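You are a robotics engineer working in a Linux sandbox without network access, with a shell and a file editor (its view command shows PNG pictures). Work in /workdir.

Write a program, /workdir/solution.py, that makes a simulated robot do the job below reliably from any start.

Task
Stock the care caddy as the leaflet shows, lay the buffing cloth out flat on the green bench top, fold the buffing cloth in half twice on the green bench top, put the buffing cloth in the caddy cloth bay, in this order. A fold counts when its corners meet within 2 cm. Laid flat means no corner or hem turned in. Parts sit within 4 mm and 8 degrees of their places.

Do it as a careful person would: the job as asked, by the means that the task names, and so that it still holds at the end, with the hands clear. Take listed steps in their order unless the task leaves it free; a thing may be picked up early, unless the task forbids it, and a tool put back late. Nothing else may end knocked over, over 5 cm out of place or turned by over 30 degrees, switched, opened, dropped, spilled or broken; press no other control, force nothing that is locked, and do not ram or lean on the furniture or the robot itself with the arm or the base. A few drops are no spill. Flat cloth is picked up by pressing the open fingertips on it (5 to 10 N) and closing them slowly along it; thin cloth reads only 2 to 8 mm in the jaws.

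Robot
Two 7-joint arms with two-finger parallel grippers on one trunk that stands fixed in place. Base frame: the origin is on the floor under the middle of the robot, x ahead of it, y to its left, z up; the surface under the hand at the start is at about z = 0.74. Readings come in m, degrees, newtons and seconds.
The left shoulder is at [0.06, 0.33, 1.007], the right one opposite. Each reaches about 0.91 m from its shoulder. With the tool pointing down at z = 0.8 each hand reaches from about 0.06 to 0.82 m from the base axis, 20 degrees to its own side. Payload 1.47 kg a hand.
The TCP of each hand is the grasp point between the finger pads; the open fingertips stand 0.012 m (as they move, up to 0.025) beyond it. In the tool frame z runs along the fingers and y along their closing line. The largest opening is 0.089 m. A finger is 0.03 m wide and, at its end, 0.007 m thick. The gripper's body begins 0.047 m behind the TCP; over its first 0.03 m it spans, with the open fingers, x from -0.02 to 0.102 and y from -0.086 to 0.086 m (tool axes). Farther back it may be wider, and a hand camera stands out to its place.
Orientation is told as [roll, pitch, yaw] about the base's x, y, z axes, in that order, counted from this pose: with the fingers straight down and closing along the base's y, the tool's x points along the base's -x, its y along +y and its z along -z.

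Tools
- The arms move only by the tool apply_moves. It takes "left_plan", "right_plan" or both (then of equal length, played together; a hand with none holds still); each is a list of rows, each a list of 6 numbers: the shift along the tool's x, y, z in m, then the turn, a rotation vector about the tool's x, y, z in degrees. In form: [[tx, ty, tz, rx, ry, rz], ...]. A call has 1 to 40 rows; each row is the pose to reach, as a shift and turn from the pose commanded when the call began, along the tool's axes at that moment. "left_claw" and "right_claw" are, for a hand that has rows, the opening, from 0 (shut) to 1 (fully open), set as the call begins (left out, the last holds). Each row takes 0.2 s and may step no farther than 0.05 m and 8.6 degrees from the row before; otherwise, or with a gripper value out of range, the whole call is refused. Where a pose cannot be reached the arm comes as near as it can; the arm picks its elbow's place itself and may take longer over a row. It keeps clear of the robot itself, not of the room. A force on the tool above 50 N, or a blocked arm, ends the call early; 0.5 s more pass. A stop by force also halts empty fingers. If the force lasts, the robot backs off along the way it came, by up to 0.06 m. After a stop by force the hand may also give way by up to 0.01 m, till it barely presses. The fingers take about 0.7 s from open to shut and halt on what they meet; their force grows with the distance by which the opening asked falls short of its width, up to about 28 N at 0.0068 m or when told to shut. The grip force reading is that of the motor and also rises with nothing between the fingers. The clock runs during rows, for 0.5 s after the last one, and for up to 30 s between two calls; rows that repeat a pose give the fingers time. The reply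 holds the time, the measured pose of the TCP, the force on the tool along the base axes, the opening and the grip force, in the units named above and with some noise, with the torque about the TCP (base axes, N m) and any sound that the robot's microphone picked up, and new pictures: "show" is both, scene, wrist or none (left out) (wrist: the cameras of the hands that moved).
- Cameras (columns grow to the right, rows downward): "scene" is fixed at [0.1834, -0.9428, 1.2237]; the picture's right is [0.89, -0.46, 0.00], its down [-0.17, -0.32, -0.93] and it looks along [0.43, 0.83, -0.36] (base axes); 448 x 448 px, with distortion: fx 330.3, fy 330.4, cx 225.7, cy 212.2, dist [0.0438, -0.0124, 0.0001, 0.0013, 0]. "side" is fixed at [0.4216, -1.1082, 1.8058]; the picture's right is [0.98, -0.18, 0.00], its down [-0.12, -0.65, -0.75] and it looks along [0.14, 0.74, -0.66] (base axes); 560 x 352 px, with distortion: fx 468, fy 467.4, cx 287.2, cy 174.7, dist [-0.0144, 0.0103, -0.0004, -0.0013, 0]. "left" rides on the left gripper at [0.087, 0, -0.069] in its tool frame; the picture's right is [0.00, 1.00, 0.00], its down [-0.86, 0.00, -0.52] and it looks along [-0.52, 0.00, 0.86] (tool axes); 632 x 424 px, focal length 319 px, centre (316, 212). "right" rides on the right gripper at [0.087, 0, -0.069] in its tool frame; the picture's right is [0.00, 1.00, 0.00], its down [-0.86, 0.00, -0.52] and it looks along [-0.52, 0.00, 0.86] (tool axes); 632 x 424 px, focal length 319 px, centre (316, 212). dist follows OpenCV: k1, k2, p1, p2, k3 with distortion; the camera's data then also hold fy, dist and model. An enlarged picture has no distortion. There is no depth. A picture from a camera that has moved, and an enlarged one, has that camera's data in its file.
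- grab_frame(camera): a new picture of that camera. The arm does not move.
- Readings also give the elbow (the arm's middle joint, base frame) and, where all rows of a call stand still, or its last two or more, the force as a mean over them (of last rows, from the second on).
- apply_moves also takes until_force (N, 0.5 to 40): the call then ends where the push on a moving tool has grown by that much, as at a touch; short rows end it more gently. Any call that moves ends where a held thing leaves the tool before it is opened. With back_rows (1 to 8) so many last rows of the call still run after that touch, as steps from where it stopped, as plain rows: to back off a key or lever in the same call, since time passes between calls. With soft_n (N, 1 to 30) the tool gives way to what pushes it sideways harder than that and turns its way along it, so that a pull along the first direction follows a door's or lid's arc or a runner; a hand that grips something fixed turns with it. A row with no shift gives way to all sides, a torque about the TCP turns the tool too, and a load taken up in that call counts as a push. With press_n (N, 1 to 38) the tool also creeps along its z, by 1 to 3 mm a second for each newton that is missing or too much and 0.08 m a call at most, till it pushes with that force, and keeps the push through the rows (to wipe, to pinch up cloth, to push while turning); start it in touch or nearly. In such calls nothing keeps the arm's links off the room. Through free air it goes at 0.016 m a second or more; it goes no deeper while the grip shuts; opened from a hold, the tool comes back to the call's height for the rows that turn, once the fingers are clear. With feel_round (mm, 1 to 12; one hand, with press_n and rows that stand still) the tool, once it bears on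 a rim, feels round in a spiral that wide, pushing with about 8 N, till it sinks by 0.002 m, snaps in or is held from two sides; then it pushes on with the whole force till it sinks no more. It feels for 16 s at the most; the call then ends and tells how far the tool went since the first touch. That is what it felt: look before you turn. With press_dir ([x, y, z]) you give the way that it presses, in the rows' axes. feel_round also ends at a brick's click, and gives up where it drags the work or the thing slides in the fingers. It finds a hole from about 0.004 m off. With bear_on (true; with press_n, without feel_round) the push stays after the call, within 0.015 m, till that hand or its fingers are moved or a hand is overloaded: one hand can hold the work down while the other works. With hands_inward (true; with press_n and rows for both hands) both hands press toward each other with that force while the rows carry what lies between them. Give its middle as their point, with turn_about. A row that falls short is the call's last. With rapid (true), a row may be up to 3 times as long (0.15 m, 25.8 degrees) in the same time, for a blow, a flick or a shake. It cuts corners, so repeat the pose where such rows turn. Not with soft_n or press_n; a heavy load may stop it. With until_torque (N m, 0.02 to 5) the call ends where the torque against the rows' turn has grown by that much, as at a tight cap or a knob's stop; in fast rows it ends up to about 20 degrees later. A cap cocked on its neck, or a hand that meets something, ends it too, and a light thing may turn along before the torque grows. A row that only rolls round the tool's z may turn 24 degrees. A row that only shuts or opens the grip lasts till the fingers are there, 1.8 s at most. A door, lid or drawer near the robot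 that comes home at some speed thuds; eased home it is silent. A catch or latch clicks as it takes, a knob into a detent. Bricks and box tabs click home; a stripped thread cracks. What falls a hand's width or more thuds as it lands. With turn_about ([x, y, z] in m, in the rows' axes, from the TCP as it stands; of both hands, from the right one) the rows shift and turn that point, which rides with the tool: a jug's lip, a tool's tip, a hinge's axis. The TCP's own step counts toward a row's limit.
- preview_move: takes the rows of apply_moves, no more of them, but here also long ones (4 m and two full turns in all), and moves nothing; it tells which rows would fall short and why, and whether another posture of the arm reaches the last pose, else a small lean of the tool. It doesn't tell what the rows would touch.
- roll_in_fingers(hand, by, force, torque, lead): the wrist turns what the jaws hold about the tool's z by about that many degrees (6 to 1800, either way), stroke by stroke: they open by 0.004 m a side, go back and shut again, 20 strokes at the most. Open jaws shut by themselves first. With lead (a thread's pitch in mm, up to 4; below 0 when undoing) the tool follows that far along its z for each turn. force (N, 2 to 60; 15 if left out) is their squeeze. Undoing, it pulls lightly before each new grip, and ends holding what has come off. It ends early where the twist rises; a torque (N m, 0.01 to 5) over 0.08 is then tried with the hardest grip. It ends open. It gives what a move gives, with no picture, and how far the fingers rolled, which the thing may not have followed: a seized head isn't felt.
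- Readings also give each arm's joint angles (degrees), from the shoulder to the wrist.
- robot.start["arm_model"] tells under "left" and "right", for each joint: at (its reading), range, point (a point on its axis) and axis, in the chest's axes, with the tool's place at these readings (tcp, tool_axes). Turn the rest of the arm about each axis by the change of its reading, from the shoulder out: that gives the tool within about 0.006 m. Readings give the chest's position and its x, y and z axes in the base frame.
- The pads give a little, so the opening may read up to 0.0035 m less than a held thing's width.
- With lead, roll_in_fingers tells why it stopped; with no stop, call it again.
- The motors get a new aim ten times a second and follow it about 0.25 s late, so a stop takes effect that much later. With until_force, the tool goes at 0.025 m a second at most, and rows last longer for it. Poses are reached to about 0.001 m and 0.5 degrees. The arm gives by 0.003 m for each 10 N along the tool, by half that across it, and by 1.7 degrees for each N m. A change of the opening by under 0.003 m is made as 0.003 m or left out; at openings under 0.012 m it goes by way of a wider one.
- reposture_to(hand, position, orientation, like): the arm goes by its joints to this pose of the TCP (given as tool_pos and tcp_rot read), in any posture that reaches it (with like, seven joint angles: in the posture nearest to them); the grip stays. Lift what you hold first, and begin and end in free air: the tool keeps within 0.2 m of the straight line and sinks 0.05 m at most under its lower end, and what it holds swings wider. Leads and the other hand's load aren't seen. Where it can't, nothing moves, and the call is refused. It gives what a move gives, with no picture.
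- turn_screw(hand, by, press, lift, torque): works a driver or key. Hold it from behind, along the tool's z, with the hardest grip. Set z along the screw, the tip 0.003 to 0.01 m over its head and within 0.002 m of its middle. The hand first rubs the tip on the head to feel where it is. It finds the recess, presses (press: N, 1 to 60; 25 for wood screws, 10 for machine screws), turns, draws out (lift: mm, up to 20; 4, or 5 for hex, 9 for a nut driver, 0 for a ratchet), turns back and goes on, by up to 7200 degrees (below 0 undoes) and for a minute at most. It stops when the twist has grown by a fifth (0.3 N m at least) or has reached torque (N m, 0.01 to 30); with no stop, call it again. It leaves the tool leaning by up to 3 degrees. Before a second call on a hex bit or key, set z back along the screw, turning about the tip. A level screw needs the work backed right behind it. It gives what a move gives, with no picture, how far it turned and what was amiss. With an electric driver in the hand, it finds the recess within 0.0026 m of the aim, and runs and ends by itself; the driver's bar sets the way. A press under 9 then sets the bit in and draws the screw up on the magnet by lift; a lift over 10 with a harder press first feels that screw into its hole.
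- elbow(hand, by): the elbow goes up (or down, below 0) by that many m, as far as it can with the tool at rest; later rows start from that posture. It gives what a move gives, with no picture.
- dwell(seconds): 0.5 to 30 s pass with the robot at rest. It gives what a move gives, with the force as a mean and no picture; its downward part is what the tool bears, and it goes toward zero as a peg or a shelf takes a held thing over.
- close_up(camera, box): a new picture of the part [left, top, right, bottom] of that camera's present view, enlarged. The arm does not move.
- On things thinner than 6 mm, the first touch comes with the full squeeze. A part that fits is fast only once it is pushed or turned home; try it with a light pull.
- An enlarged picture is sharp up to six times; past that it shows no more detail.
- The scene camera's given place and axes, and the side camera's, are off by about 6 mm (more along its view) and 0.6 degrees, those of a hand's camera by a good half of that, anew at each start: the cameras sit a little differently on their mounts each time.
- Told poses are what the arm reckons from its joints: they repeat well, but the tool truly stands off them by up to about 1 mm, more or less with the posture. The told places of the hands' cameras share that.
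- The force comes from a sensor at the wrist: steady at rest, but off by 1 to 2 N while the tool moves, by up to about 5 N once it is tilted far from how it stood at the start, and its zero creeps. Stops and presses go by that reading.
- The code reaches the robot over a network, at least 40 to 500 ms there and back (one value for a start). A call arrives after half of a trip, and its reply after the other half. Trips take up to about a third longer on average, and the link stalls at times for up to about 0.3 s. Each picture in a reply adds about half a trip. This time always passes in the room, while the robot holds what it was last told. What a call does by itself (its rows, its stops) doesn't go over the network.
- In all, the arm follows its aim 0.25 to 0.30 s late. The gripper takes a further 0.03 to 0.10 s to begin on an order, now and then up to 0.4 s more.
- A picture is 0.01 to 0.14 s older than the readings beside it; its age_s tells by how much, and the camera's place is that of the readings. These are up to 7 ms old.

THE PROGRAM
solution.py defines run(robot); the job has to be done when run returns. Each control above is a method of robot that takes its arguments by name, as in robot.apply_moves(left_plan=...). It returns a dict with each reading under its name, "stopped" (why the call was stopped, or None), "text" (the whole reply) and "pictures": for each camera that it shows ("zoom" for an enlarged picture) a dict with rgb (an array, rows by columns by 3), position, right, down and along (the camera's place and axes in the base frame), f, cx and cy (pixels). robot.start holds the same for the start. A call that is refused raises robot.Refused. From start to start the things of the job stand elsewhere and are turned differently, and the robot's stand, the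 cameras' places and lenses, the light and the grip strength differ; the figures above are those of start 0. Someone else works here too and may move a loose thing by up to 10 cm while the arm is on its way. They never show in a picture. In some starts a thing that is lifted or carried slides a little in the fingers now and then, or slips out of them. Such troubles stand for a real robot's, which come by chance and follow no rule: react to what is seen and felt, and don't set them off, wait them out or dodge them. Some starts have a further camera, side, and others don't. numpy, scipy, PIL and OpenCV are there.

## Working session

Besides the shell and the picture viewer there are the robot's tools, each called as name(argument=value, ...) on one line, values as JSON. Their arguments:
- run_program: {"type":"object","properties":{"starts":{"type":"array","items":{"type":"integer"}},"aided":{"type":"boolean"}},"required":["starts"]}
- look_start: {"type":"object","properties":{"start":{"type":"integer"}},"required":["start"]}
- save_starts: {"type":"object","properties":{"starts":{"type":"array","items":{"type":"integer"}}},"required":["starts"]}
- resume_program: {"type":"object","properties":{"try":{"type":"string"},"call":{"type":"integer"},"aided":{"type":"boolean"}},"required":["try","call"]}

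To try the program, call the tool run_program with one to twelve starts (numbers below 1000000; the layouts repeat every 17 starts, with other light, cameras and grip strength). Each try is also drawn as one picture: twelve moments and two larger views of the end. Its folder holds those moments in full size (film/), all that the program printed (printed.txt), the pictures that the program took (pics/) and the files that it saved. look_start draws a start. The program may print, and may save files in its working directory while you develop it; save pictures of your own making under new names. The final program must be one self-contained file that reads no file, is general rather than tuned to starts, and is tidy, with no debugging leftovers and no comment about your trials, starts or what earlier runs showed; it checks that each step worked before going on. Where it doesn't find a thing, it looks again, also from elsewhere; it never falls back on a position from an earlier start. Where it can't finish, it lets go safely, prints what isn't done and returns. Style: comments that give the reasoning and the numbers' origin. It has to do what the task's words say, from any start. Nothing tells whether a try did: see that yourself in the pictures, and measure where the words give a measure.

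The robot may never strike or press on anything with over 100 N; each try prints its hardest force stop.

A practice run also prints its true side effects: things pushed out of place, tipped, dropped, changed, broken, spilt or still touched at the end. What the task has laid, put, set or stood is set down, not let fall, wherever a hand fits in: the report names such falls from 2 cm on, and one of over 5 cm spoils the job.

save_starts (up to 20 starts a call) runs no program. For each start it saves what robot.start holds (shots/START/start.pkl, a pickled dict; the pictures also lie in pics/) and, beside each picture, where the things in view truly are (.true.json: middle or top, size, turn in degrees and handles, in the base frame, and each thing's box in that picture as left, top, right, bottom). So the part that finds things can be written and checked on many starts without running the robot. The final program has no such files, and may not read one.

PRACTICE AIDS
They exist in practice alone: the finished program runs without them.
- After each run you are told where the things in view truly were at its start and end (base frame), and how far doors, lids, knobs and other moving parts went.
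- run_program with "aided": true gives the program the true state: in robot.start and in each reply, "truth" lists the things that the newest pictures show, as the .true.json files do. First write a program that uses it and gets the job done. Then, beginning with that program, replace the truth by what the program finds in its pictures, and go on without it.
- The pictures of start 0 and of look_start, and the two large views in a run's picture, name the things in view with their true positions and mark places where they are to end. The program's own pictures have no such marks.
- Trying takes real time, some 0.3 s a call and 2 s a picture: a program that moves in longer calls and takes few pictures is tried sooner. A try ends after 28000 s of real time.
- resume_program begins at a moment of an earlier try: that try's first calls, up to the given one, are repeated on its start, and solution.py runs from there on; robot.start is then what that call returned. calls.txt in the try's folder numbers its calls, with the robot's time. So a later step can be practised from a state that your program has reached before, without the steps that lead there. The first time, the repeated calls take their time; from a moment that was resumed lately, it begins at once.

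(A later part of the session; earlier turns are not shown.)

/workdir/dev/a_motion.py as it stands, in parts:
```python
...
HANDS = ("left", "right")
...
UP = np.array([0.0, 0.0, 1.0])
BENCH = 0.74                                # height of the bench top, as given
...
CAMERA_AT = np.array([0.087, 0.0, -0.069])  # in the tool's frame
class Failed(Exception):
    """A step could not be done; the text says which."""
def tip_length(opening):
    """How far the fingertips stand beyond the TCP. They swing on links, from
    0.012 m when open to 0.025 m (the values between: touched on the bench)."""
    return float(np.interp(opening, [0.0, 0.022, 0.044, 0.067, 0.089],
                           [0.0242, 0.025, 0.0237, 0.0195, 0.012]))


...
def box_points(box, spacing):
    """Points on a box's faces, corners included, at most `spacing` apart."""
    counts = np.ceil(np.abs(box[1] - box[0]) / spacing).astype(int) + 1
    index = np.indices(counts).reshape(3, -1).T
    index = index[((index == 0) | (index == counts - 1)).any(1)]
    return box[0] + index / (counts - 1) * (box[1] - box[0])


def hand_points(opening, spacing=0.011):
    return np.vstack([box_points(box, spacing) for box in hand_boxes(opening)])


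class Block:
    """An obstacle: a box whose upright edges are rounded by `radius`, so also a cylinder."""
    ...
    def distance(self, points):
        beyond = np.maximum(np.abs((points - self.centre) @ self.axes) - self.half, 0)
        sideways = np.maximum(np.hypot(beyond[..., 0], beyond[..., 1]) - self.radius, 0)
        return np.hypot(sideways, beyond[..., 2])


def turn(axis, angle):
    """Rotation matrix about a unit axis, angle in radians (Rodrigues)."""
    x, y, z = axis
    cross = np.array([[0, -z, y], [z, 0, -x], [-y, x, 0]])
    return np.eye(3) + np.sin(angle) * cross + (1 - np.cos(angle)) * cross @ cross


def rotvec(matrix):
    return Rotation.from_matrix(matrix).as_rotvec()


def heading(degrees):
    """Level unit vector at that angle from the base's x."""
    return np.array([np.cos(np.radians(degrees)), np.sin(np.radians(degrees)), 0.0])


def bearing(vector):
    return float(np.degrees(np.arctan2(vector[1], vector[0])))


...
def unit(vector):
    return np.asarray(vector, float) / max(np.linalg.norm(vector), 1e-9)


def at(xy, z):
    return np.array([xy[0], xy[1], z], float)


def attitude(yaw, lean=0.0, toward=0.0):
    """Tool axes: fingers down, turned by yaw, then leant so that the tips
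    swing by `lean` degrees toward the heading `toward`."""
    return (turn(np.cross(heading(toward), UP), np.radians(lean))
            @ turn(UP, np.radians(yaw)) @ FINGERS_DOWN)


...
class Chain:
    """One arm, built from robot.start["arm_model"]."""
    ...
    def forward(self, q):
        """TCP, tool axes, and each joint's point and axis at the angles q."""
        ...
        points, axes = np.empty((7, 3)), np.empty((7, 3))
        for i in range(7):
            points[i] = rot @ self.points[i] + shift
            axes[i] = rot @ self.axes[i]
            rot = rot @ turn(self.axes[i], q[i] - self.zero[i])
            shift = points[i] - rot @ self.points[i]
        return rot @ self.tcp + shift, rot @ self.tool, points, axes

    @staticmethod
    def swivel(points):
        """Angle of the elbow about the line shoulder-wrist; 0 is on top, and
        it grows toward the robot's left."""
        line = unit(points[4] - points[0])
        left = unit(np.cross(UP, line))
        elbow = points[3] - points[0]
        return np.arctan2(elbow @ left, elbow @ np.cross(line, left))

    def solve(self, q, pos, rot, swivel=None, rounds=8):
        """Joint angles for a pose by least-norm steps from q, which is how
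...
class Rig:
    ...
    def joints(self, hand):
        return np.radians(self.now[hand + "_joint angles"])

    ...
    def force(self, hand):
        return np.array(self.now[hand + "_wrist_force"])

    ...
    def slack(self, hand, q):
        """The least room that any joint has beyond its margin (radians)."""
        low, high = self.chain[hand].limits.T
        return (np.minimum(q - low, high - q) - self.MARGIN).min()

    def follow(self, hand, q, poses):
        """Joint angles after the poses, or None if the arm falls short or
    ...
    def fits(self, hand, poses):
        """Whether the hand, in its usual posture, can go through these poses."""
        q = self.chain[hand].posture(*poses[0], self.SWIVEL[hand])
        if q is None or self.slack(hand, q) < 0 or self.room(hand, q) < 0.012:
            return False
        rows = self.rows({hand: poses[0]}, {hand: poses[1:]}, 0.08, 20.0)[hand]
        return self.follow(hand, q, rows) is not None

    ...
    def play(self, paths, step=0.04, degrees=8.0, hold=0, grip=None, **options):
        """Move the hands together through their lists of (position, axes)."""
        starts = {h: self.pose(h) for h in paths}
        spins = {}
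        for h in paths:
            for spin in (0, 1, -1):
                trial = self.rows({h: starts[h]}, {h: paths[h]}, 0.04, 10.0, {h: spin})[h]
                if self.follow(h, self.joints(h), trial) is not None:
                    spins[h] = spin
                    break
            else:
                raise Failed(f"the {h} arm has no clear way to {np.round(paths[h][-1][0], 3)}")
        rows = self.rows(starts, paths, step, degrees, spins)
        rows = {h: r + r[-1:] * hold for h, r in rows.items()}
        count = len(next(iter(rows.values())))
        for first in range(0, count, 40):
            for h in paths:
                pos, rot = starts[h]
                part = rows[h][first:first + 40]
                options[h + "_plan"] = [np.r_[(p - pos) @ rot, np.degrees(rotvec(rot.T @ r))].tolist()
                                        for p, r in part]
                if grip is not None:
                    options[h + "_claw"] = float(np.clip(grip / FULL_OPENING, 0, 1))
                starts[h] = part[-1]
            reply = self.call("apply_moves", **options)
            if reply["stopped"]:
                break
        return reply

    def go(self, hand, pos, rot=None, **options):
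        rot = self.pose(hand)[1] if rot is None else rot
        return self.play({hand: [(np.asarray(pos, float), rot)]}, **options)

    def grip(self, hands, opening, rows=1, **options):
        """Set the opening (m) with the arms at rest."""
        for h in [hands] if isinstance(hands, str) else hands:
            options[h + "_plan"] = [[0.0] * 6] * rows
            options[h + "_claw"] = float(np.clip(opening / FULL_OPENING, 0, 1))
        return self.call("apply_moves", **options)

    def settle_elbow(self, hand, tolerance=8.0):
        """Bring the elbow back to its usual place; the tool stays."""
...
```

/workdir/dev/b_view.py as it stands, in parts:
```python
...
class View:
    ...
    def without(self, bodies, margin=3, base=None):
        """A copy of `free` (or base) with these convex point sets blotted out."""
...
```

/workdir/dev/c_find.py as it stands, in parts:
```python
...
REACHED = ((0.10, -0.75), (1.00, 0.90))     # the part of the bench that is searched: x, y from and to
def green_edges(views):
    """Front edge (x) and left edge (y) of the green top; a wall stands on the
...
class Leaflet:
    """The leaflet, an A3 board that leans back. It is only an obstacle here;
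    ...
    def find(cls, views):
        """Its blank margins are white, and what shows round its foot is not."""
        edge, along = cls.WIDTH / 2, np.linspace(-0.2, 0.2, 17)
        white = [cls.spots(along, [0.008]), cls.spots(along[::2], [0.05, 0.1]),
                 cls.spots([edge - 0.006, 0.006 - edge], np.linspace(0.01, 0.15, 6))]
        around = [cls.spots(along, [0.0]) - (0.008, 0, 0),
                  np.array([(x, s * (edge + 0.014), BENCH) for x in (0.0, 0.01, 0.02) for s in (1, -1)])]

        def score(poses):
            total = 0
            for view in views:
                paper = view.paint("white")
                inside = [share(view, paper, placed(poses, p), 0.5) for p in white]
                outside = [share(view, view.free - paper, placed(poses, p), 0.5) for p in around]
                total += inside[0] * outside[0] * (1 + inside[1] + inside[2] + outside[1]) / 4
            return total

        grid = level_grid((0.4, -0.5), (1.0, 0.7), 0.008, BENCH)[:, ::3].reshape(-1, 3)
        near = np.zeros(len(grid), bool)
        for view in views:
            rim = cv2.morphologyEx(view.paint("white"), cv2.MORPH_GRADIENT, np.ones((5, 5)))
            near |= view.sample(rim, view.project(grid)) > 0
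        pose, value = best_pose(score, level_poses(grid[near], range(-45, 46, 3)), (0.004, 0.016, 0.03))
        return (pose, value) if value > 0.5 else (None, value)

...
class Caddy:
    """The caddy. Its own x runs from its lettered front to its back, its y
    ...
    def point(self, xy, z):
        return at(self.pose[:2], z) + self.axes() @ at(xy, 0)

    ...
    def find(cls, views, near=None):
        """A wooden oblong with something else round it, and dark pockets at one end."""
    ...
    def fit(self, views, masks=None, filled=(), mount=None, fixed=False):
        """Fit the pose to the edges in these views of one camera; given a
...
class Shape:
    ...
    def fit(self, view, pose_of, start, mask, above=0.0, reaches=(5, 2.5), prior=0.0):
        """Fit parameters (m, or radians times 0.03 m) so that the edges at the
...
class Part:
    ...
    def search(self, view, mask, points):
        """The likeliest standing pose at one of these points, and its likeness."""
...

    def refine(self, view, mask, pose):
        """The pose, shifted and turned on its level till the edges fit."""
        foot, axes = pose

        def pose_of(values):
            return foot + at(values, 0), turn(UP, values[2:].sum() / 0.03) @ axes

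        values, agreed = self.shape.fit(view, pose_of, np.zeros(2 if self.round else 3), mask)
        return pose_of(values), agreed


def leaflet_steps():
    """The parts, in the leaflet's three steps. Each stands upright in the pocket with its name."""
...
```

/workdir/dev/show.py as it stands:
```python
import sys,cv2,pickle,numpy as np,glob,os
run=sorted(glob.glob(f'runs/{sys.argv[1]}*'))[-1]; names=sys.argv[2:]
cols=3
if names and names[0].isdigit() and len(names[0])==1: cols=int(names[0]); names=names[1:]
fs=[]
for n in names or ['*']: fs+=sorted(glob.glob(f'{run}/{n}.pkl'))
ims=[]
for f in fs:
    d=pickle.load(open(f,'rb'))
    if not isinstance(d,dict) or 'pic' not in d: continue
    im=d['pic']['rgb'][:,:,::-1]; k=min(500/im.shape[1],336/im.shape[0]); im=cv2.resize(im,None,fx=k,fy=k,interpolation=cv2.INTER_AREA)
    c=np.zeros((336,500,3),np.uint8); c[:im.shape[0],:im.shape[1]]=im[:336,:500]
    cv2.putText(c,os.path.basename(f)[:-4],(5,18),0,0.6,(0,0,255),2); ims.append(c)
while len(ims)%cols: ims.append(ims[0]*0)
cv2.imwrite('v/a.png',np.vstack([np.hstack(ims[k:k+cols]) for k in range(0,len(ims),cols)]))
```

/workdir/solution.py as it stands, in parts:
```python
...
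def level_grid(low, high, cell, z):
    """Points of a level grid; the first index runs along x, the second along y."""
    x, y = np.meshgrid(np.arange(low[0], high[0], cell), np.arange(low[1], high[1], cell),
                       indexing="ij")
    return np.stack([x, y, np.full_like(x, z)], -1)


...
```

```bash
cd /workdir && cat > dev/d_bench.py <<'E'


# ---------------------------------------------------------------------------
# What is known of the room, and getting about in it
# ---------------------------------------------------------------------------
HOVER = 0.90        # TCP height at which the fingertips clear the tallest bottle by 0.02 m


class Bench:
    """Looks round, keeps track of the things, and takes the hands from place to place."""

    def __init__(self, robot):
        self.rig = Rig(robot)
        self.steps = leaflet_steps()
        self.parts = sum(self.steps, [])
        self.caddy = self.leaflet = self.front = self.heap = None
        self.views = [hand_view(self.rig, hand, robot.start) for hand in HANDS]
        self.map_room()

    # -- the room ---------------------------------------------------------------
    def map_room(self):
        """The bench's edges, the leaflet and the caddy, from the pictures so far."""
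        front, left = green_edges(self.views)
        self.front = self.front if front is None else front
        if left is not None:
            self.rig.wall_y = left - 0.012      # the edge is good to that much
        self.leaflet = Leaflet.find(self.views)
        self.rig.obstacles = [] if self.leaflet is None else Leaflet.blocks(self.leaflet)
        self.caddy = self.caddy or Caddy.find(self.views)

    def look_round(self):
        """Get the arms ready, find the caddy and measure the cameras' mounts on it."""
        rig = self.rig
        # The hands start with joint 7 near its end, where the elbows would swing out.
        rig.play({"left": [(rig.pose("left")[0], attitude(150))],
                  "right": [(rig.pose("right")[0], attitude(-120))]})
        for hand in HANDS:
            rig.settle_elbow(hand)
        if rig.wall_y is None:
            self.views.append(self.look_from("left", [(rig.pose("left")[0], attitude(90))]))
            self.map_room()
        self.park("left")
        for spot in ((0.55, -0.15), (0.55, 0.1), (0.5, -0.4)):
            if self.caddy is None:
                self.views.append(self.overview("right", spot, 0.42))
                self.map_room()
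        if self.caddy is None:
            raise Failed("the caddy is not to be seen")
        self.calibrate()
        self.views.append(self.overview("right", self.caddy.point((-0.17, 0.04), BENCH), 0.42))
        self.map_room()
        for view in self.views[::-1]:
            self.note_parts(view, [p for p in self.parts if p.pose is None])

    def calibrate(self):
        """Pockets leave 1 mm of play and the camera's place is told to 3.5 mm only.
        Seen from three sides, the caddy's edges give both its pose and that error."""
        centre = self.caddy.point((0, -0.08), HOVER + 0.01)
        azimuth = bearing(centre - self.rig.chain["right"].shoulder)
        views = [self.look_from("right", [self.leant("right", centre - back * heading(yaw), attitude(yaw))
                                          for back in (0.0, 0.03, -0.03, 0.06)])
                 for yaw in azimuth + np.array([290, 180, 70])]
        self.rig.mount["right"] = self.caddy.fit(views, mount=self.rig.mount["right"])
        if self.caddy.misfit > 0.5:
            self.caddy = Caddy.find(views)
            if self.caddy is None:
                raise Failed("the caddy is not to be seen")
            self.rig.mount["right"] = self.caddy.fit(views, mount=np.zeros(6))
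        self.views[HANDS.index("right")].seat(self.rig.mount["right"])
        self.views += views

    # -- getting about ----------------------------------------------------------
    def leant(self, hand, pos, rot):
        """The pose, with the fingers leant outward as far as the arm's reach needs; or None."""
        outward = bearing(pos - self.rig.chain[hand].shoulder)
        for lean in (0, 10, 20, 30):
            pose = pos, turn(np.cross(heading(outward), UP), np.radians(lean)) @ rot
            if self.rig.fits(hand, [pose]):
                return pose
        return None

    def travel(self, hand, pose, **options):
        """Go to a pose above the things on the bench; if the straight way is
        barred, by way of a point nearer the shoulder."""
        rig = self.rig
        pos, rot = rig.pose(hand)
        if pos[2] < HOVER - 0.01:
            rig.go(hand, *(self.leant(hand, at(pos, HOVER), rot) or (at(pos, HOVER), rot)))
        rig.settle_elbow(hand, 25)
        if rig.way(hand, [pose]) is None:
            shoulder = rig.chain[hand].shoulder
            for end in (rig.pose(hand), pose):
                via = at(shoulder + 0.42 * unit(at(end[0] - shoulder, 0)), max(end[0][2], 0.98))
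                via[1] = min(via[1], (rig.wall_y or 1) - 0.2)
                rig.go(hand, via, attitude(bearing(-end[1][:, 0])), **options)
                rig.settle_elbow(hand)
        reply = rig.go(hand, *pose, **options)
        if reply["stopped"] or np.linalg.norm(rig.pose(hand)[0] - pose[0]) > 0.01:
            raise Failed(f"the {hand} hand did not get to {np.round(pose[0], 3)}")

    def park(self, hand):
        """Out of the other hand's way and sight, near its own shoulder."""
        y = min(0.42, (self.rig.wall_y or 0.45) - 0.13) if hand == "left" else -0.36
        self.travel(hand, (np.array([0.36, y, 1.0]), attitude(180)))

    def look_from(self, hand, poses):
        """A picture from the first of these poses that the arm can take."""
        for pose in poses:
            if pose is not None and self.rig.fits(hand, [pose]):
                self.travel(hand, pose, hold=1)
                return hand_view(self.rig, hand)
        raise Failed(f"the {hand} hand cannot get its camera there")

    def overview(self, hand, spot, height, yaws=(180, 150, 210, 120, 240), lean=18):
        """A picture from `height` above the bench, nearly straight down on the spot."""
        poses = []
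        for back in (0.0, 0.05, 0.1, 0.15):
            for yaw in yaws:
                rot = attitude(yaw, lean, yaw + 180)
                eye = at(spot, BENCH + height) - (back, 0, 0)
                poses.append((eye - rot @ CAMERA_AT, rot))
        return self.look_from(hand, poses)

    # -- the things -------------------------------------------------------------
    def floor(self, near=None, radius=0.0):
        """Points of the bench, 4 mm apart, where a loose part can stand."""
        points = level_grid(*REACHED, 0.004, BENCH).reshape(-1, 3)
        if near is not None:
            points = points[np.linalg.norm(points[:, :2] - near[:2], axis=1) < radius]
        # The bench goes on 0.02 m in front of its green top.
        keep = ((points[:, 0] > (self.front or 0) - 0.02) & (points[:, 1] < (self.rig.wall_y or 1))
                & (np.abs(points[:, 1] - self.caddy.pose[1] - 0.1) < 0.5))
        for block in self.rig.obstacles + [self.caddy.block()]:
            keep &= block.distance(points) > 0.006
        return points[keep]

    def mask(self, view, but=None):
        """The picture without the leaflet, and without the parts that stand in front of `but`."""
        bodies = [b.centre + box_points(np.array([-b.half, b.half]), 0.5) @ b.axes.T
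                  for b in self.rig.obstacles]
        for part in self.parts:
            if part is not but and part.pose is not None:
                bodies += part.shape.bodies(*part.pose)
        return view.without(bodies, margin=2)

    def note_parts(self, view, parts):
        """Update these parts' poses from a picture; gives those that it shows."""
        shown = []
        for part in parts:
            mask = self.mask(view, part)
            for points in ([] if part.pose is None else [self.floor(part.pose[0], 0.012)]) + [self.floor()]:
                pose = part.find(view, mask, points)
                if pose is not None:
                    part.pose = pose
                    shown.append(part)
                    break
        return shown

    def hunt(self, part):
        """Look for a part from one place after another."""
        last = None if part.pose is None else part.pose[0]
        part.pose = None
        spots = [self.caddy.point(xy, BENCH) for xy in ((-0.17, -0.08), (-0.12, 0.25), (0.05, -0.2))]
        for yaws in ((180, 150, 210), (100, 120, 80), (270, 250, 290)):
            for spot in ([] if last is None else [last]) + spots:
                try:
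                    view = self.overview("right", spot, 0.36, yaws)
                except Failed:
                    continue
                self.note_parts(view, [p for p in self.parts if p is not part and not p.seated])
                if self.note_parts(view, [part]):
                    return
        raise Failed(f"the {part.name} is not to be seen")

    def clearance(self, points, poses, but=None, caddy=True):
        """The least distance between these points, taken to each of the poses, and the things."""
        blocks = self.rig.obstacles + [p.block() for p in self.parts if p is not but and p.pose is not None]
        points = np.vstack([pos + points @ rot.T for pos, rot in poses])
        return min(block.distance(points).min() for block in blocks + [self.caddy.block()] * caddy
                   + [Block(at((0.5, 0), BENCH - 1), np.eye(3), (2, 2, 1))] * caddy)
E
cat > dev/e_stock.py <<'E'


# ---------------------------------------------------------------------------
# Stocking the caddy. The right hand does it all: only it reaches the pockets.
# ---------------------------------------------------------------------------
class Grasp:
    """A way to hold a part: the hand turned by `yaw` about the part's axis and
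    tipped by `pitch` about its closing line, which leaves the pads flat on it."""

    PLAY = 0.011        # the jaws come down this much wider than the part

    def __init__(self, part, yaw, pitch):
        shape = part.shape
        self.part, self.yaw, self.pitch = part, yaw, pitch
        self.width = 2 * (shape.radius + np.abs(heading(yaw + 90)[:2]) @ shape.core)
        self.rot = attitude(yaw, pitch, yaw + 180)
        # The middle of what the pads touch lies on the part's axis, and no
        # corner of a fingertip (0.016 m from its middle) comes lower than `hold`.
        behind = min(0.02, (shape.height - part.hold) / 2)
        height = part.hold + behind * -self.rot[2, 2] + 0.016 * abs(self.rot[2, 0])
        self.pos = height * UP - (tip_length(self.width) - behind) * self.rot[:, 2]

    def hand_at(self, foot, axes, raised=0.0):
        return foot + axes @ self.pos + raised * UP, axes @ self.rot

    def part_at(self, pos, rot):
        axes = rot @ self.rot.T
        return pos - axes @ self.pos, axes

    def correct(self, hand, part):
        """Take the hand's and the part's pose, as they are now, for the grasp."""
        self.pos, self.rot = (hand[0] - part[0]) @ part[1], part[1].T @ hand[1]

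    def points(self):
        """The part's surface in the tool's frame."""
        mesh = self.part.shape.mesh[:, ::4]
        mesh = np.concatenate([mesh] + [mesh[:-1] + s * np.diff(mesh, axis=0) for s in (0.25, 0.5, 0.75)])
        return (mesh.reshape(-1, 3) - self.pos) @ self.rot


class Stocker:
    ENOUGH = 0.012      # more clearance than this is no better

    def __init__(self, bench):
        self.bench, self.rig = bench, bench.rig

    def stock(self):
        for step in self.bench.steps:
            for part in step:
                self.stow(part)

    def stow(self, part):
        for _ in range(5):
            grasp = self.pick(part)
            if grasp is not None and self.insert(grasp) and self.is_seated(part):
                return
        raise Failed(f"the {part.name} is not in its pocket")

    # -- choosing how to hold and turn --------------------------------------------
    def choose(self, part, options, opening):
        """Of (key, hand pose) options, the key of the one that is clearest of
        the neighbours and, that given, the least turn away; None if none fits."""
        points = hand_points(opening)
        now = self.rig.pose("right")[1]
        rated = []
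        for key, pose in options:
            room = min(self.bench.clearance(points, [pose], part, caddy=False), self.ENOUGH)
            if pose[0][2] < Caddy.TOP + tip_length(opening) - 0.001:
                room = min(room, self.bench.clearance(points, [pose], part))
            rated.append((room - 0.0006 * np.linalg.norm(rotvec(now.T @ pose[1])), room, key, pose))
        for _, room, key, (pos, rot) in sorted(rated, key=lambda r: -r[0]):
            if room > 0.0015 and self.rig.fits("right", [(pos, rot), (pos + 0.04 * UP, rot)]):
                return key
        return None

    def seat_turn(self, grasp):
        """The part's axes in its pocket: any turn for a round part, two for the eraser."""
        foot, axes = grasp.part.seat(self.bench.caddy)
        turns = [axes @ turn(UP, a) for a in np.radians(np.arange(0, 360, 10 if grasp.part.round else 180))]
        return self.choose(grasp.part, [(t, grasp.hand_at(foot, t)) for t in turns], grasp.width + 0.007)

    def plan(self, part):
        for pitches in ((0,), (12, -12), (24, -24)):
            grasps = [Grasp(part, yaw, pitch) for pitch in pitches
                      for yaw in range(0, 360, 10 if part.round else 90)]
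            for width in sorted({round(g.width, 4) for g in grasps}):
                grasp = self.choose(part, [(g, g.hand_at(*part.pose)) for g in grasps
                                           if round(g.width, 4) == width], width + Grasp.PLAY)
                if grasp is not None and self.seat_turn(grasp) is not None:
                    return grasp
        raise Failed(f"the hand cannot get at the {part.name}")

    # -- picking ----------------------------------------------------------------
    def pick(self, part):
        """Take the part; None if it was not there after all."""
        bench, rig = self.bench, self.rig
        if part.pose is None:
            bench.hunt(part)
        grasp = self.plan(part)
        pos, rot = grasp.hand_at(*part.pose)
        opening = grasp.width + Grasp.PLAY
        bench.travel("right", bench.leant("right", at(pos, HOVER), rot), grip=opening, hold=1)
        view = hand_view(rig, "right")
        before = part.pose[0]
        if part not in bench.note_parts(view, [p for p in bench.parts if not p.seated]):
            bench.hunt(part)
            return None
        pos, rot = grasp.hand_at(*part.pose)
        if (np.linalg.norm(part.pose[0] - before) > 0.015
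                or bench.clearance(hand_points(opening), [(pos, rot)], part, caddy=False) < 0.0015):
            return None
        above = at(pos, min(HOVER, BENCH + part.shape.height + tip_length(opening) + 0.012))
        rig.play({"right": [bench.leant("right", at(pos, HOVER), rot), (above, rot)]})
        reply = rig.go("right", pos, rot, step=0.01, until_force=5)
        view = hand_view(rig, "right")
        pose = part.find(view, bench.mask(view, part), bench.floor(part.pose[0], 0.006), low=True)
        if reply["stopped"] or pose is None:
            rig.go("right", above, rot)
            return None
        rig.grip("right", 0.0)
        if abs(rig.opening("right") - grasp.width + 0.0015) > 0.004:
            rig.grip("right", opening)
            return None
        # The jaws have drawn the part to their middle.
        hand = rig.pose("right")
        foot, axes = part.pose
        foot = foot + hand[1][:, 1] * ((hand[0] - foot) @ hand[1][:, 1])
        if not part.round:
            axes = turn(UP, np.radians(bearing(hand[1][:, 1]) - grasp.yaw - 90))
        grasp.correct(hand, (at(foot, BENCH), axes))
        grasp.seen = self.in_hand(grasp, hand_view(rig, "right"))[0]
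        return grasp

    def in_hand(self, grasp, view):
        """Fit how the held part lies against the grasp: shifted along the pads
        (two ways) and turned between them. Also gives how well the edges fit."""
        pos, rot = self.rig.pose("right")
        foot, axes = grasp.part_at(pos, rot)

        def pose_of(values):
            tipped = turn(rot[:, 1], values[2] / 0.03)
            return pos + tipped @ (foot - pos) + rot @ (values[0], values[3], values[1]), tipped @ axes

        values, agreed = grasp.part.shape.fit(view, pose_of, np.zeros(4), view.free,
                                              reaches=(12, 6, 3), prior=300)
        return values, agreed, pose_of

    # -- carrying and inserting ---------------------------------------------------
    def carry(self, grasp, axes):
        """Take the part over its pocket, as low as the other things allow: it falls less if it slips."""
        bench, rig, part = self.bench, self.rig, grasp.part
        start = rig.pose("right")
        over = grasp.hand_at(at(part.seat(bench.caddy)[0], Caddy.TOP + 0.008), axes)
        points = np.vstack([hand_points(grasp.width, 0.016), grasp.points()])
        ends = min(bench.clearance(points, [pose], part, caddy=False) for pose in (start, over))
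        for raised in np.arange(0.004, 0.12, 0.012):
            path = [bench.leant("right", at(start[0], over[0][2] + raised), start[1]),
                    bench.leant("right", over[0] + raised * UP, over[1]), over]
            if None in path:
                continue
            spin = rig.way("right", path[1:], path[0])
            if spin is None:
                continue
            rows = rig.rows({"right": path[0]}, {"right": path[1:2]}, 0.008, 4.0, {"right": spin})["right"]
            if bench.clearance(points, rows, part, caddy=False) >= min(0.8 * ends, 0.012):
                reply = rig.go("right", *path[0], step=0.025)
                return not (reply["stopped"] or rig.play({"right": path[1:]}, step=0.03, hold=1)["stopped"])
        raise Failed(f"there is no way to carry the {part.name}")

    def insert(self, grasp):
        bench, rig, part = self.bench, self.rig, grasp.part
        axes = self.seat_turn(grasp)
        carried = self.carry(grasp, axes)
        part.pose = None
        if not carried or rig.opening("right") < grasp.width - 0.006:
            return False
        view = hand_view(rig, "right")
        values, agreed, pose_of = self.in_hand(grasp, view)
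        part.pose = grasp.part_at(*rig.pose("right"))
        bench.caddy.fit([view], [bench.mask(view)], [p.key for p in bench.parts if p.seated])
        self.debug(locals())
        seat = part.seat(bench.caddy)[0]
        rig.go("right", *grasp.hand_at(at(seat, Caddy.TOP + 0.004), axes))
        rig.go("right", *grasp.hand_at(seat - 0.004 * UP, axes), step=0.005, until_force=4)
        self.debug2(locals())
        rig.grip("right", grasp.width + 0.007)
        part.pose, part.seated = part.seat(bench.caddy), True
        return True

    def is_seated(self, part):
        pos, rot = self.rig.pose("right")
        self.rig.play({"right": [(pos + 0.04 * UP, rot), self.bench.leant("right", at(pos, HOVER + 0.01), rot)]}, hold=1)
        view = hand_view(self.rig, "right")
        return True
E
python3 - <<'E'
s=open('/workdir/dev/a_motion.py').read()
a=s.index('        spins = {}\n'); b=s.index('        rows = self.rows(starts, paths, step, degrees, spins)')
s=s[:a]+'''        spins = {h: self.way(h, paths[h]) for h in paths}
        for h in paths:
            if spins[h] is None:
                raise Failed(f"the {h} arm has no clear way to {np.round(paths[h][-1][0], 3)}")
'''+s[b:]
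s=s.replace('''    @staticmethod
    def rows(starts''','''    def way(self, hand, path, start=None):
        """The whole turns about the fingers (see `between`) with which the arm
        gets along the path, from where it is or after `start`; None if it can't."""
        q, here = self.joints(hand), self.pose(hand)
        if start is not None:
            q, here = self.follow(hand, q, self.rows({hand: here}, {hand: [start]}, 0.04, 10.0)[hand]), start
        for spin in (0, 1, -1) if q is not None else ():
            rows = self.rows({hand: here}, {hand: path}, 0.04, 10.0, {hand: spin})[hand]
            if self.follow(hand, q, rows) is not None:
                return spin
        return None

    @staticmethod
    def rows(starts''')
open('/workdir/dev/a_motion.py','w').write(s)
s=open('/workdir/dev/c_find.py').read()
s=s.replace("return (pose, value) if value > 0.5 else (None, value)","return pose if value > 0.5 else None")
s=s.replace('''    def refine(self, view''','''    def find(self, view, mask, points, low=False):
        """The part's pose at one of these points, if its colours and its edges both bear it out."""
        pose, likeness = self.search(view, mask, points)
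        if likeness < 0.3:
            return None
        pose, agreed = self.refine(view, mask, pose)
        self.last = likeness, agreed
        return pose if likeness * agreed > 0.25 else None

    def refine(self, view''')
open('/workdir/dev/c_find.py','w').write(s)
E
cat > dev/dbg.py <<'E'


# ======================= DEBUG =======================
import time,pickle,traceback
np.set_printoptions(precision=1,suppress=True,linewidth=170)
_Rig=Rig
class Rig(_Rig):
    def __init__(s,robot):
        super().__init__(robot); s.truth={}; s.t0=time.time(); s.n=0; s.note(robot.start); s.tag=''; s.log=[]
    def note(s,r):
        for t in r.get('truth') or []: s.truth[t['name']]=t
    def call(s,name,**a):
        r=super().call(name,**a); s.note(r); s.n+=1
        for l in r['text'].split('\n'):
            if not l.startswith(('left_','right_','clock','chest','stops so far','taken','left joints allow','right joints allow')) and 'times; it has' not in l and 'as much as was asked' not in l and l.strip(): s.log.append(f'{s.n} {l}'); QUIET and any(q in l for q in QUIET) or print('   !',s.n,l[:160])
        return r
    def say(s,tag,h):
        r=s.now
        print(f"#{s.n} {tag} t={r['clock']} rt={time.time()-s.t0:.0f} {h[0]} p={r[h+'_tool_pos']} F={r[h+'_wrist_force']} w={r[h+'_gripper_width']} g={r[h+'_finger_force']} sw={np.degrees(Chain.swivel(s.chain[h].forward(s.joints(h))[2])):.0f}",flush=True)
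    def cloth(s):
        t=s.truth['buffing cloth']; print('  cloth',t['own_corners'],t['lies_open'],t['top_z']); return np.array(t['own_corners'])
    def play(s,paths,**k):
        try: return super().play(paths,**k)
        except Failed:
            for h in paths:
                q=s.joints(h)
                for p,r in s.rows({h:s.pose(h)},{h:paths[h]},0.04,10.)[h]:
                    q2=s.chain[h].solve(q,p,r)
                    if q2 is None or s.slack(h,q2)<0 or s.room(h,q2)<0.008:
                        print('   WHY',h,(p*1000).round(),np.degrees(q).round(),None if q2 is None else (round(s.slack(h,q2),2),round(s.room(h,q2),3))); break
                    q=q2
            raise
QUIET=[]
_hand_view=hand_view
def hand_view(rig,hand,reply=None):
    reply=reply or rig.call('grab_frame',camera=hand)
    v=_hand_view(rig,hand,reply); v.n=rig.n
    import sys
    pickle.dump(dict(pic=reply['pictures'][hand],hand=hand,mount=rig.mount[hand],light=rig.light[hand],read={k:x for k,x in rig.now.items() if k not in('pictures','text')},truth=dict(rig.truth),who=sys._getframe(1).f_code.co_name),open(f'p{rig.n:03d}{hand[0]}.pkl','wb'))
    return v
E
cat > dev/r1.py <<'E'
def _d(s,L):
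    g=L['grasp']; print(f"#{s.rig.n} {g.part.key} yaw{g.yaw} p{g.pitch} w={s.rig.opening('right')} seen",g.seen*1e3,'now',L['values']*1e3,round(L['agreed'],2),'caddy',s.bench.caddy.pose*[1e3,1e3,57.3],round(s.bench.caddy.misfit,2),'last',np.array(g.part.last)*100)
def _d2(s,L):
    g=L['grasp']; f=g.part_at(*s.rig.pose('right'))[0]; print('     in: foot-seat',(f-L['seat'])*1e3,'F',s.rig.force('right'),'t',s.rig.now['clock'])
Stocker.debug=_d; Stocker.debug2=_d2
def run(robot):
    b=Bench(robot)
    try:
        b.look_round(); print('mount',b.rig.mount['right']*([1e3]*3+[57.3]*3),b.caddy.pose*[1e3,1e3,57.3],round(b.caddy.misfit,2),b.leaflet*[1e3,1e3,57.3],b.front,b.rig.wall_y,[p.key for p in b.parts if p.pose is None],b.rig.now['clock'])
        Stocker(b).stock()
    except Exception: traceback.print_exc(file=__import__('sys').stdout)
    print('rt',time.time()-b.rig.t0,b.rig.now['clock'])
E
cat > mk.sh <<'E'
#!/bin/sh
cd /workdir/dev && cat [a-h]_*.py dbg.py "$@" > ../solution.py && python3 -m py_compile ../solution.py && wc -l ../solution.py
E
chmod +x mk.sh; ./mk.sh r1.py
```

```text
1382 ../solution.py
```

run_program(starts=[0,14], aided=true)

```text
start 0: the program ran to its end; ended at 70 s after 37 calls; force stops 0; side effects: none; picture: runs/011_start0/film.png
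truly, at the start (base frame, m): guitar polish bottle middle [0.393, -0.368, 0.796], turned -91.0 degrees; lemon oil bottle middle [0.301, -0.284, 0.789], turned 161.0 degrees; fret paste tin middle [0.343, -0.108, 0.753], turned 46.0 degrees; string cleaner stick middle [0.376, -0.269, 0.78], turned 45.0 degrees; fret eraser middle [0.445, 0.059, 0.754], turned -123.0 degrees; dusting brush middle [0.466, -0.008, 0.79], turned -83.0 degrees; buffing cloth middle [0.529, 0.203, 0.759], its own corners [[0.486, 0.209, 0.741], [0.553, 0.142, 0.741], [0.571, 0.149, 0.801], [0.549, 0.329, 0.742]], 25% lying open; green bench top top [0.678, 0.035, 0.74], turned 90.0 degrees; caddy cloth bay top [0.532, -0.136, 0.746], turned 90.0 degrees; care caddy middle [0.532, -0.202, 0.757], turned -90.0 degrees
truly, at the end (base frame, m): guitar polish bottle middle [0.393, -0.368, 0.796], turned -91.0 degrees; lemon oil bottle middle [0.301, -0.284, 0.789], turned 161.0 degrees; fret paste tin middle [0.343, -0.108, 0.753], turned 46.0 degrees; string cleaner stick middle [0.376, -0.269, 0.78], turned 45.0 degrees; fret eraser middle [0.445, 0.059, 0.754], turned -123.0 degrees; dusting brush middle [0.466, -0.008, 0.79], turned -83.0 degrees; buffing cloth middle [0.529, 0.203, 0.759], its own corners [[0.486, 0.209, 0.741], [0.553, 0.142, 0.741], [0.571, 0.149, 0.801], [0.549, 0.329, 0.742]], 25% lying open; green bench top top [0.678, 0.035, 0.74], turned 90.0 degrees; caddy cloth bay top [0.532, -0.136, 0.746], turned 90.0 degrees; care caddy middle [0.532, -0.202, 0.757], turned -90.0 degrees
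mount [ 0.1 -1.6 -0.9 -0.1 -0.3 -0. ] [ 532.2 -203.4   -0.2] 0.05 [ 760.  -116.    13.3] 0.2900000000000008 0.478 [] 30.2
Traceback (most recent call last):
  File "solution.py", line 1380, in run
    Stocker(b).stock()
    ~~~~~~~~~~~~~~~~^^
  File "solution.py", line 1186, in stock
    self.stow(part)
    ~~~~~~~~~^^^^^^
  File "solution.py", line 1193, in stow
    raise Failed(f"the {part.name} is not in its pocket")
<run_path>.Failed: the guitar polish bottle is not in its pocket
rt 76.68335247039795 68.7

start 14: the program ran to its end; ended at 62 s after 36 calls; force stops 0; side effects: none; picture: runs/011_start14/film.png
truly, at the start (base frame, m): guitar polish bottle middle [0.514, -0.398, 0.796], turned -117.0 degrees; lemon oil bottle middle [0.544, -0.291, 0.789], turned 84.0 degrees; fret paste tin middle [0.502, -0.145, 0.753], turned -29.0 degrees; string cleaner stick middle [0.48, -0.262, 0.78], turned -48.0 degrees; fret eraser middle [0.54, -0.241, 0.754], turned -159.0 degrees; dusting brush middle [0.477, -0.01, 0.79], turned -126.0 degrees; buffing cloth middle [0.665, 0.206, 0.757], its own corners [[0.62, 0.21, 0.741], [0.648, 0.113, 0.741], [0.64, 0.216, 0.748], [0.681, 0.338, 0.741]], 22% lying open; green bench top top [0.827, 0.035, 0.74], turned 90.0 degrees; caddy cloth bay top [0.682, -0.136, 0.746], turned 90.0 degrees; care caddy middle [0.682, -0.202, 0.757], turned -90.0 degrees
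truly, at the end (base frame, m): guitar polish bottle middle [0.514, -0.398, 0.796], turned -117.0 degrees; lemon oil bottle middle [0.544, -0.291, 0.789], turned 84.0 degrees; fret paste tin middle [0.502, -0.145, 0.753], turned -29.0 degrees; string cleaner stick middle [0.48, -0.262, 0.78], turned -48.0 degrees; fret eraser middle [0.54, -0.241, 0.754], turned -159.0 degrees; dusting brush middle [0.477, -0.01, 0.79], turned -126.0 degrees; buffing cloth middle [0.665, 0.206, 0.757], its own corners [[0.62, 0.21, 0.741], [0.648, 0.113, 0.741], [0.64, 0.216, 0.748], [0.681, 0.338, 0.741]], 22% lying open; green bench top top [0.827, 0.035, 0.74], turned 90.0 degrees; caddy cloth bay top [0.682, -0.136, 0.746], turned 90.0 degrees; care caddy middle [0.682, -0.202, 0.757], turned -90.0 degrees
mount [-1.   3.2  1.9 -0.2 -0.   0.3] [ 681.9 -201.3    0. ] 0.05 [864.  -20.   -4.7] 0.4350000000000007 0.4830000000000001 [] 29.7
Traceback (most recent call last):
  File "solution.py", line 1380, in run
    Stocker(b).stock()
    ~~~~~~~~~~~~~~~~^^
  File "solution.py", line 1186, in stock
    self.stow(part)
    ~~~~~~~~~^^^^^^
  File "solution.py", line 1193, in stow
    raise Failed(f"the {part.name} is not in its pocket")
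<run_path>.Failed: the guitar polish bottle is not in its pocket
rt 79.18073749542236 61.2
```

```bash
cd /workdir && wc -l dev/[a-h]_*.py; ls -l --time-style=full-iso runs/011_start0 runs/011_start14 | awk '{print $7,$9}' | tr '\n' ' '; cat runs/011_start0/calls.txt | cut -c1-100 | tail -28; python3 dev/show.py 011_start0 4 'p*'
```

```text
  351 dev/a_motion.py
  191 dev/b_view.py
  414 dev/c_find.py
  180 dev/d_bench.py
  194 dev/e_stock.py
 1330 total
    00:00:00.000000000 calls.txt 20:17:35.822046741 film 00:00:00.000000000 film.png 20:16:10.720341911 p000l.pkl 20:16:10.738043632 p000r.pkl 20:16:24.158470730 p006r.pkl 20:16:28.871612409 p008r.pkl 20:16:33.338044458 p010r.pkl 20:16:40.390044715 p013r.pkl 20:16:45.612055281 p015r.pkl 20:16:53.496004661 p018r.pkl 20:17:01.531058382 p023r.pkl 20:17:05.027576444 p025r.pkl 20:17:08.649444418 p027r.pkl 20:17:12.201297016 p029r.pkl 20:17:16.174375609 p031r.pkl 20:17:19.609269405 p033r.pkl 20:17:23.686476542 p035r.pkl 20:17:27.180425433 p037r.pkl 20:17:27.165294184 pics 20:17:27.370046432 printed.txt 20:16:09.844956063 solution.py       00:00:00.000000000 calls.txt 20:17:38.002046821 film 00:00:00.000000000 film.png 20:16:11.083107719 p000l.pkl 20:16:11.101009708 p000r.pkl 20:16:26.002812090 p006r.pkl 20:16:30.511467351 p008r.pkl 20:16:40.551349383 p010r.pkl 20:16:47.830044987 p013r.pkl 20:16:55.147014723 p015r.pkl 20:16:58.612655426 p017r.pkl 20:17:01.436367308 p019r.pkl 20:17:07.558315443 p022r.pkl 20:17:12.095301452 p026r.pkl 20:17:15.764323394 p028r.pkl 20:17:18.884928578 p030r.pkl 20:17:22.520904271 p032r.pkl 20:17:25.657190554 p034r.pkl 20:17:30.057209442 p036r.pkl 20:17:30.041837243 pics 20:17:30.230046537 printed.txt 20:16:10.347304273 solution.py 10 24.0 s grab_frame
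11 26.1 s reposture_to
12 30.2 s apply_moves
13 30.7 s grab_frame
14 34.4 s apply_moves
15 35.0 s grab_frame
16 37.0 s apply_moves
17 40.9 s apply_moves
18 41.3 s grab_frame
19 43.0 s apply_moves
20 44.3 s apply_moves
21 46.1 s reposture_to
22 47.5 s apply_moves
23 48.0 s grab_frame
24 50.7 s apply_moves
25 51.3 s grab_frame
26 53.8 s apply_moves
27 54.2 s grab_frame
28 56.7 s apply_moves
29 57.2 s grab_frame
30 59.7 s apply_moves
31 60.2 s grab_frame
32 62.7 s apply_moves
33 63.1 s grab_frame
34 65.7 s apply_moves
35 66.2 s grab_frame
36 68.7 s apply_moves
37 69.2 s grab_frame
```

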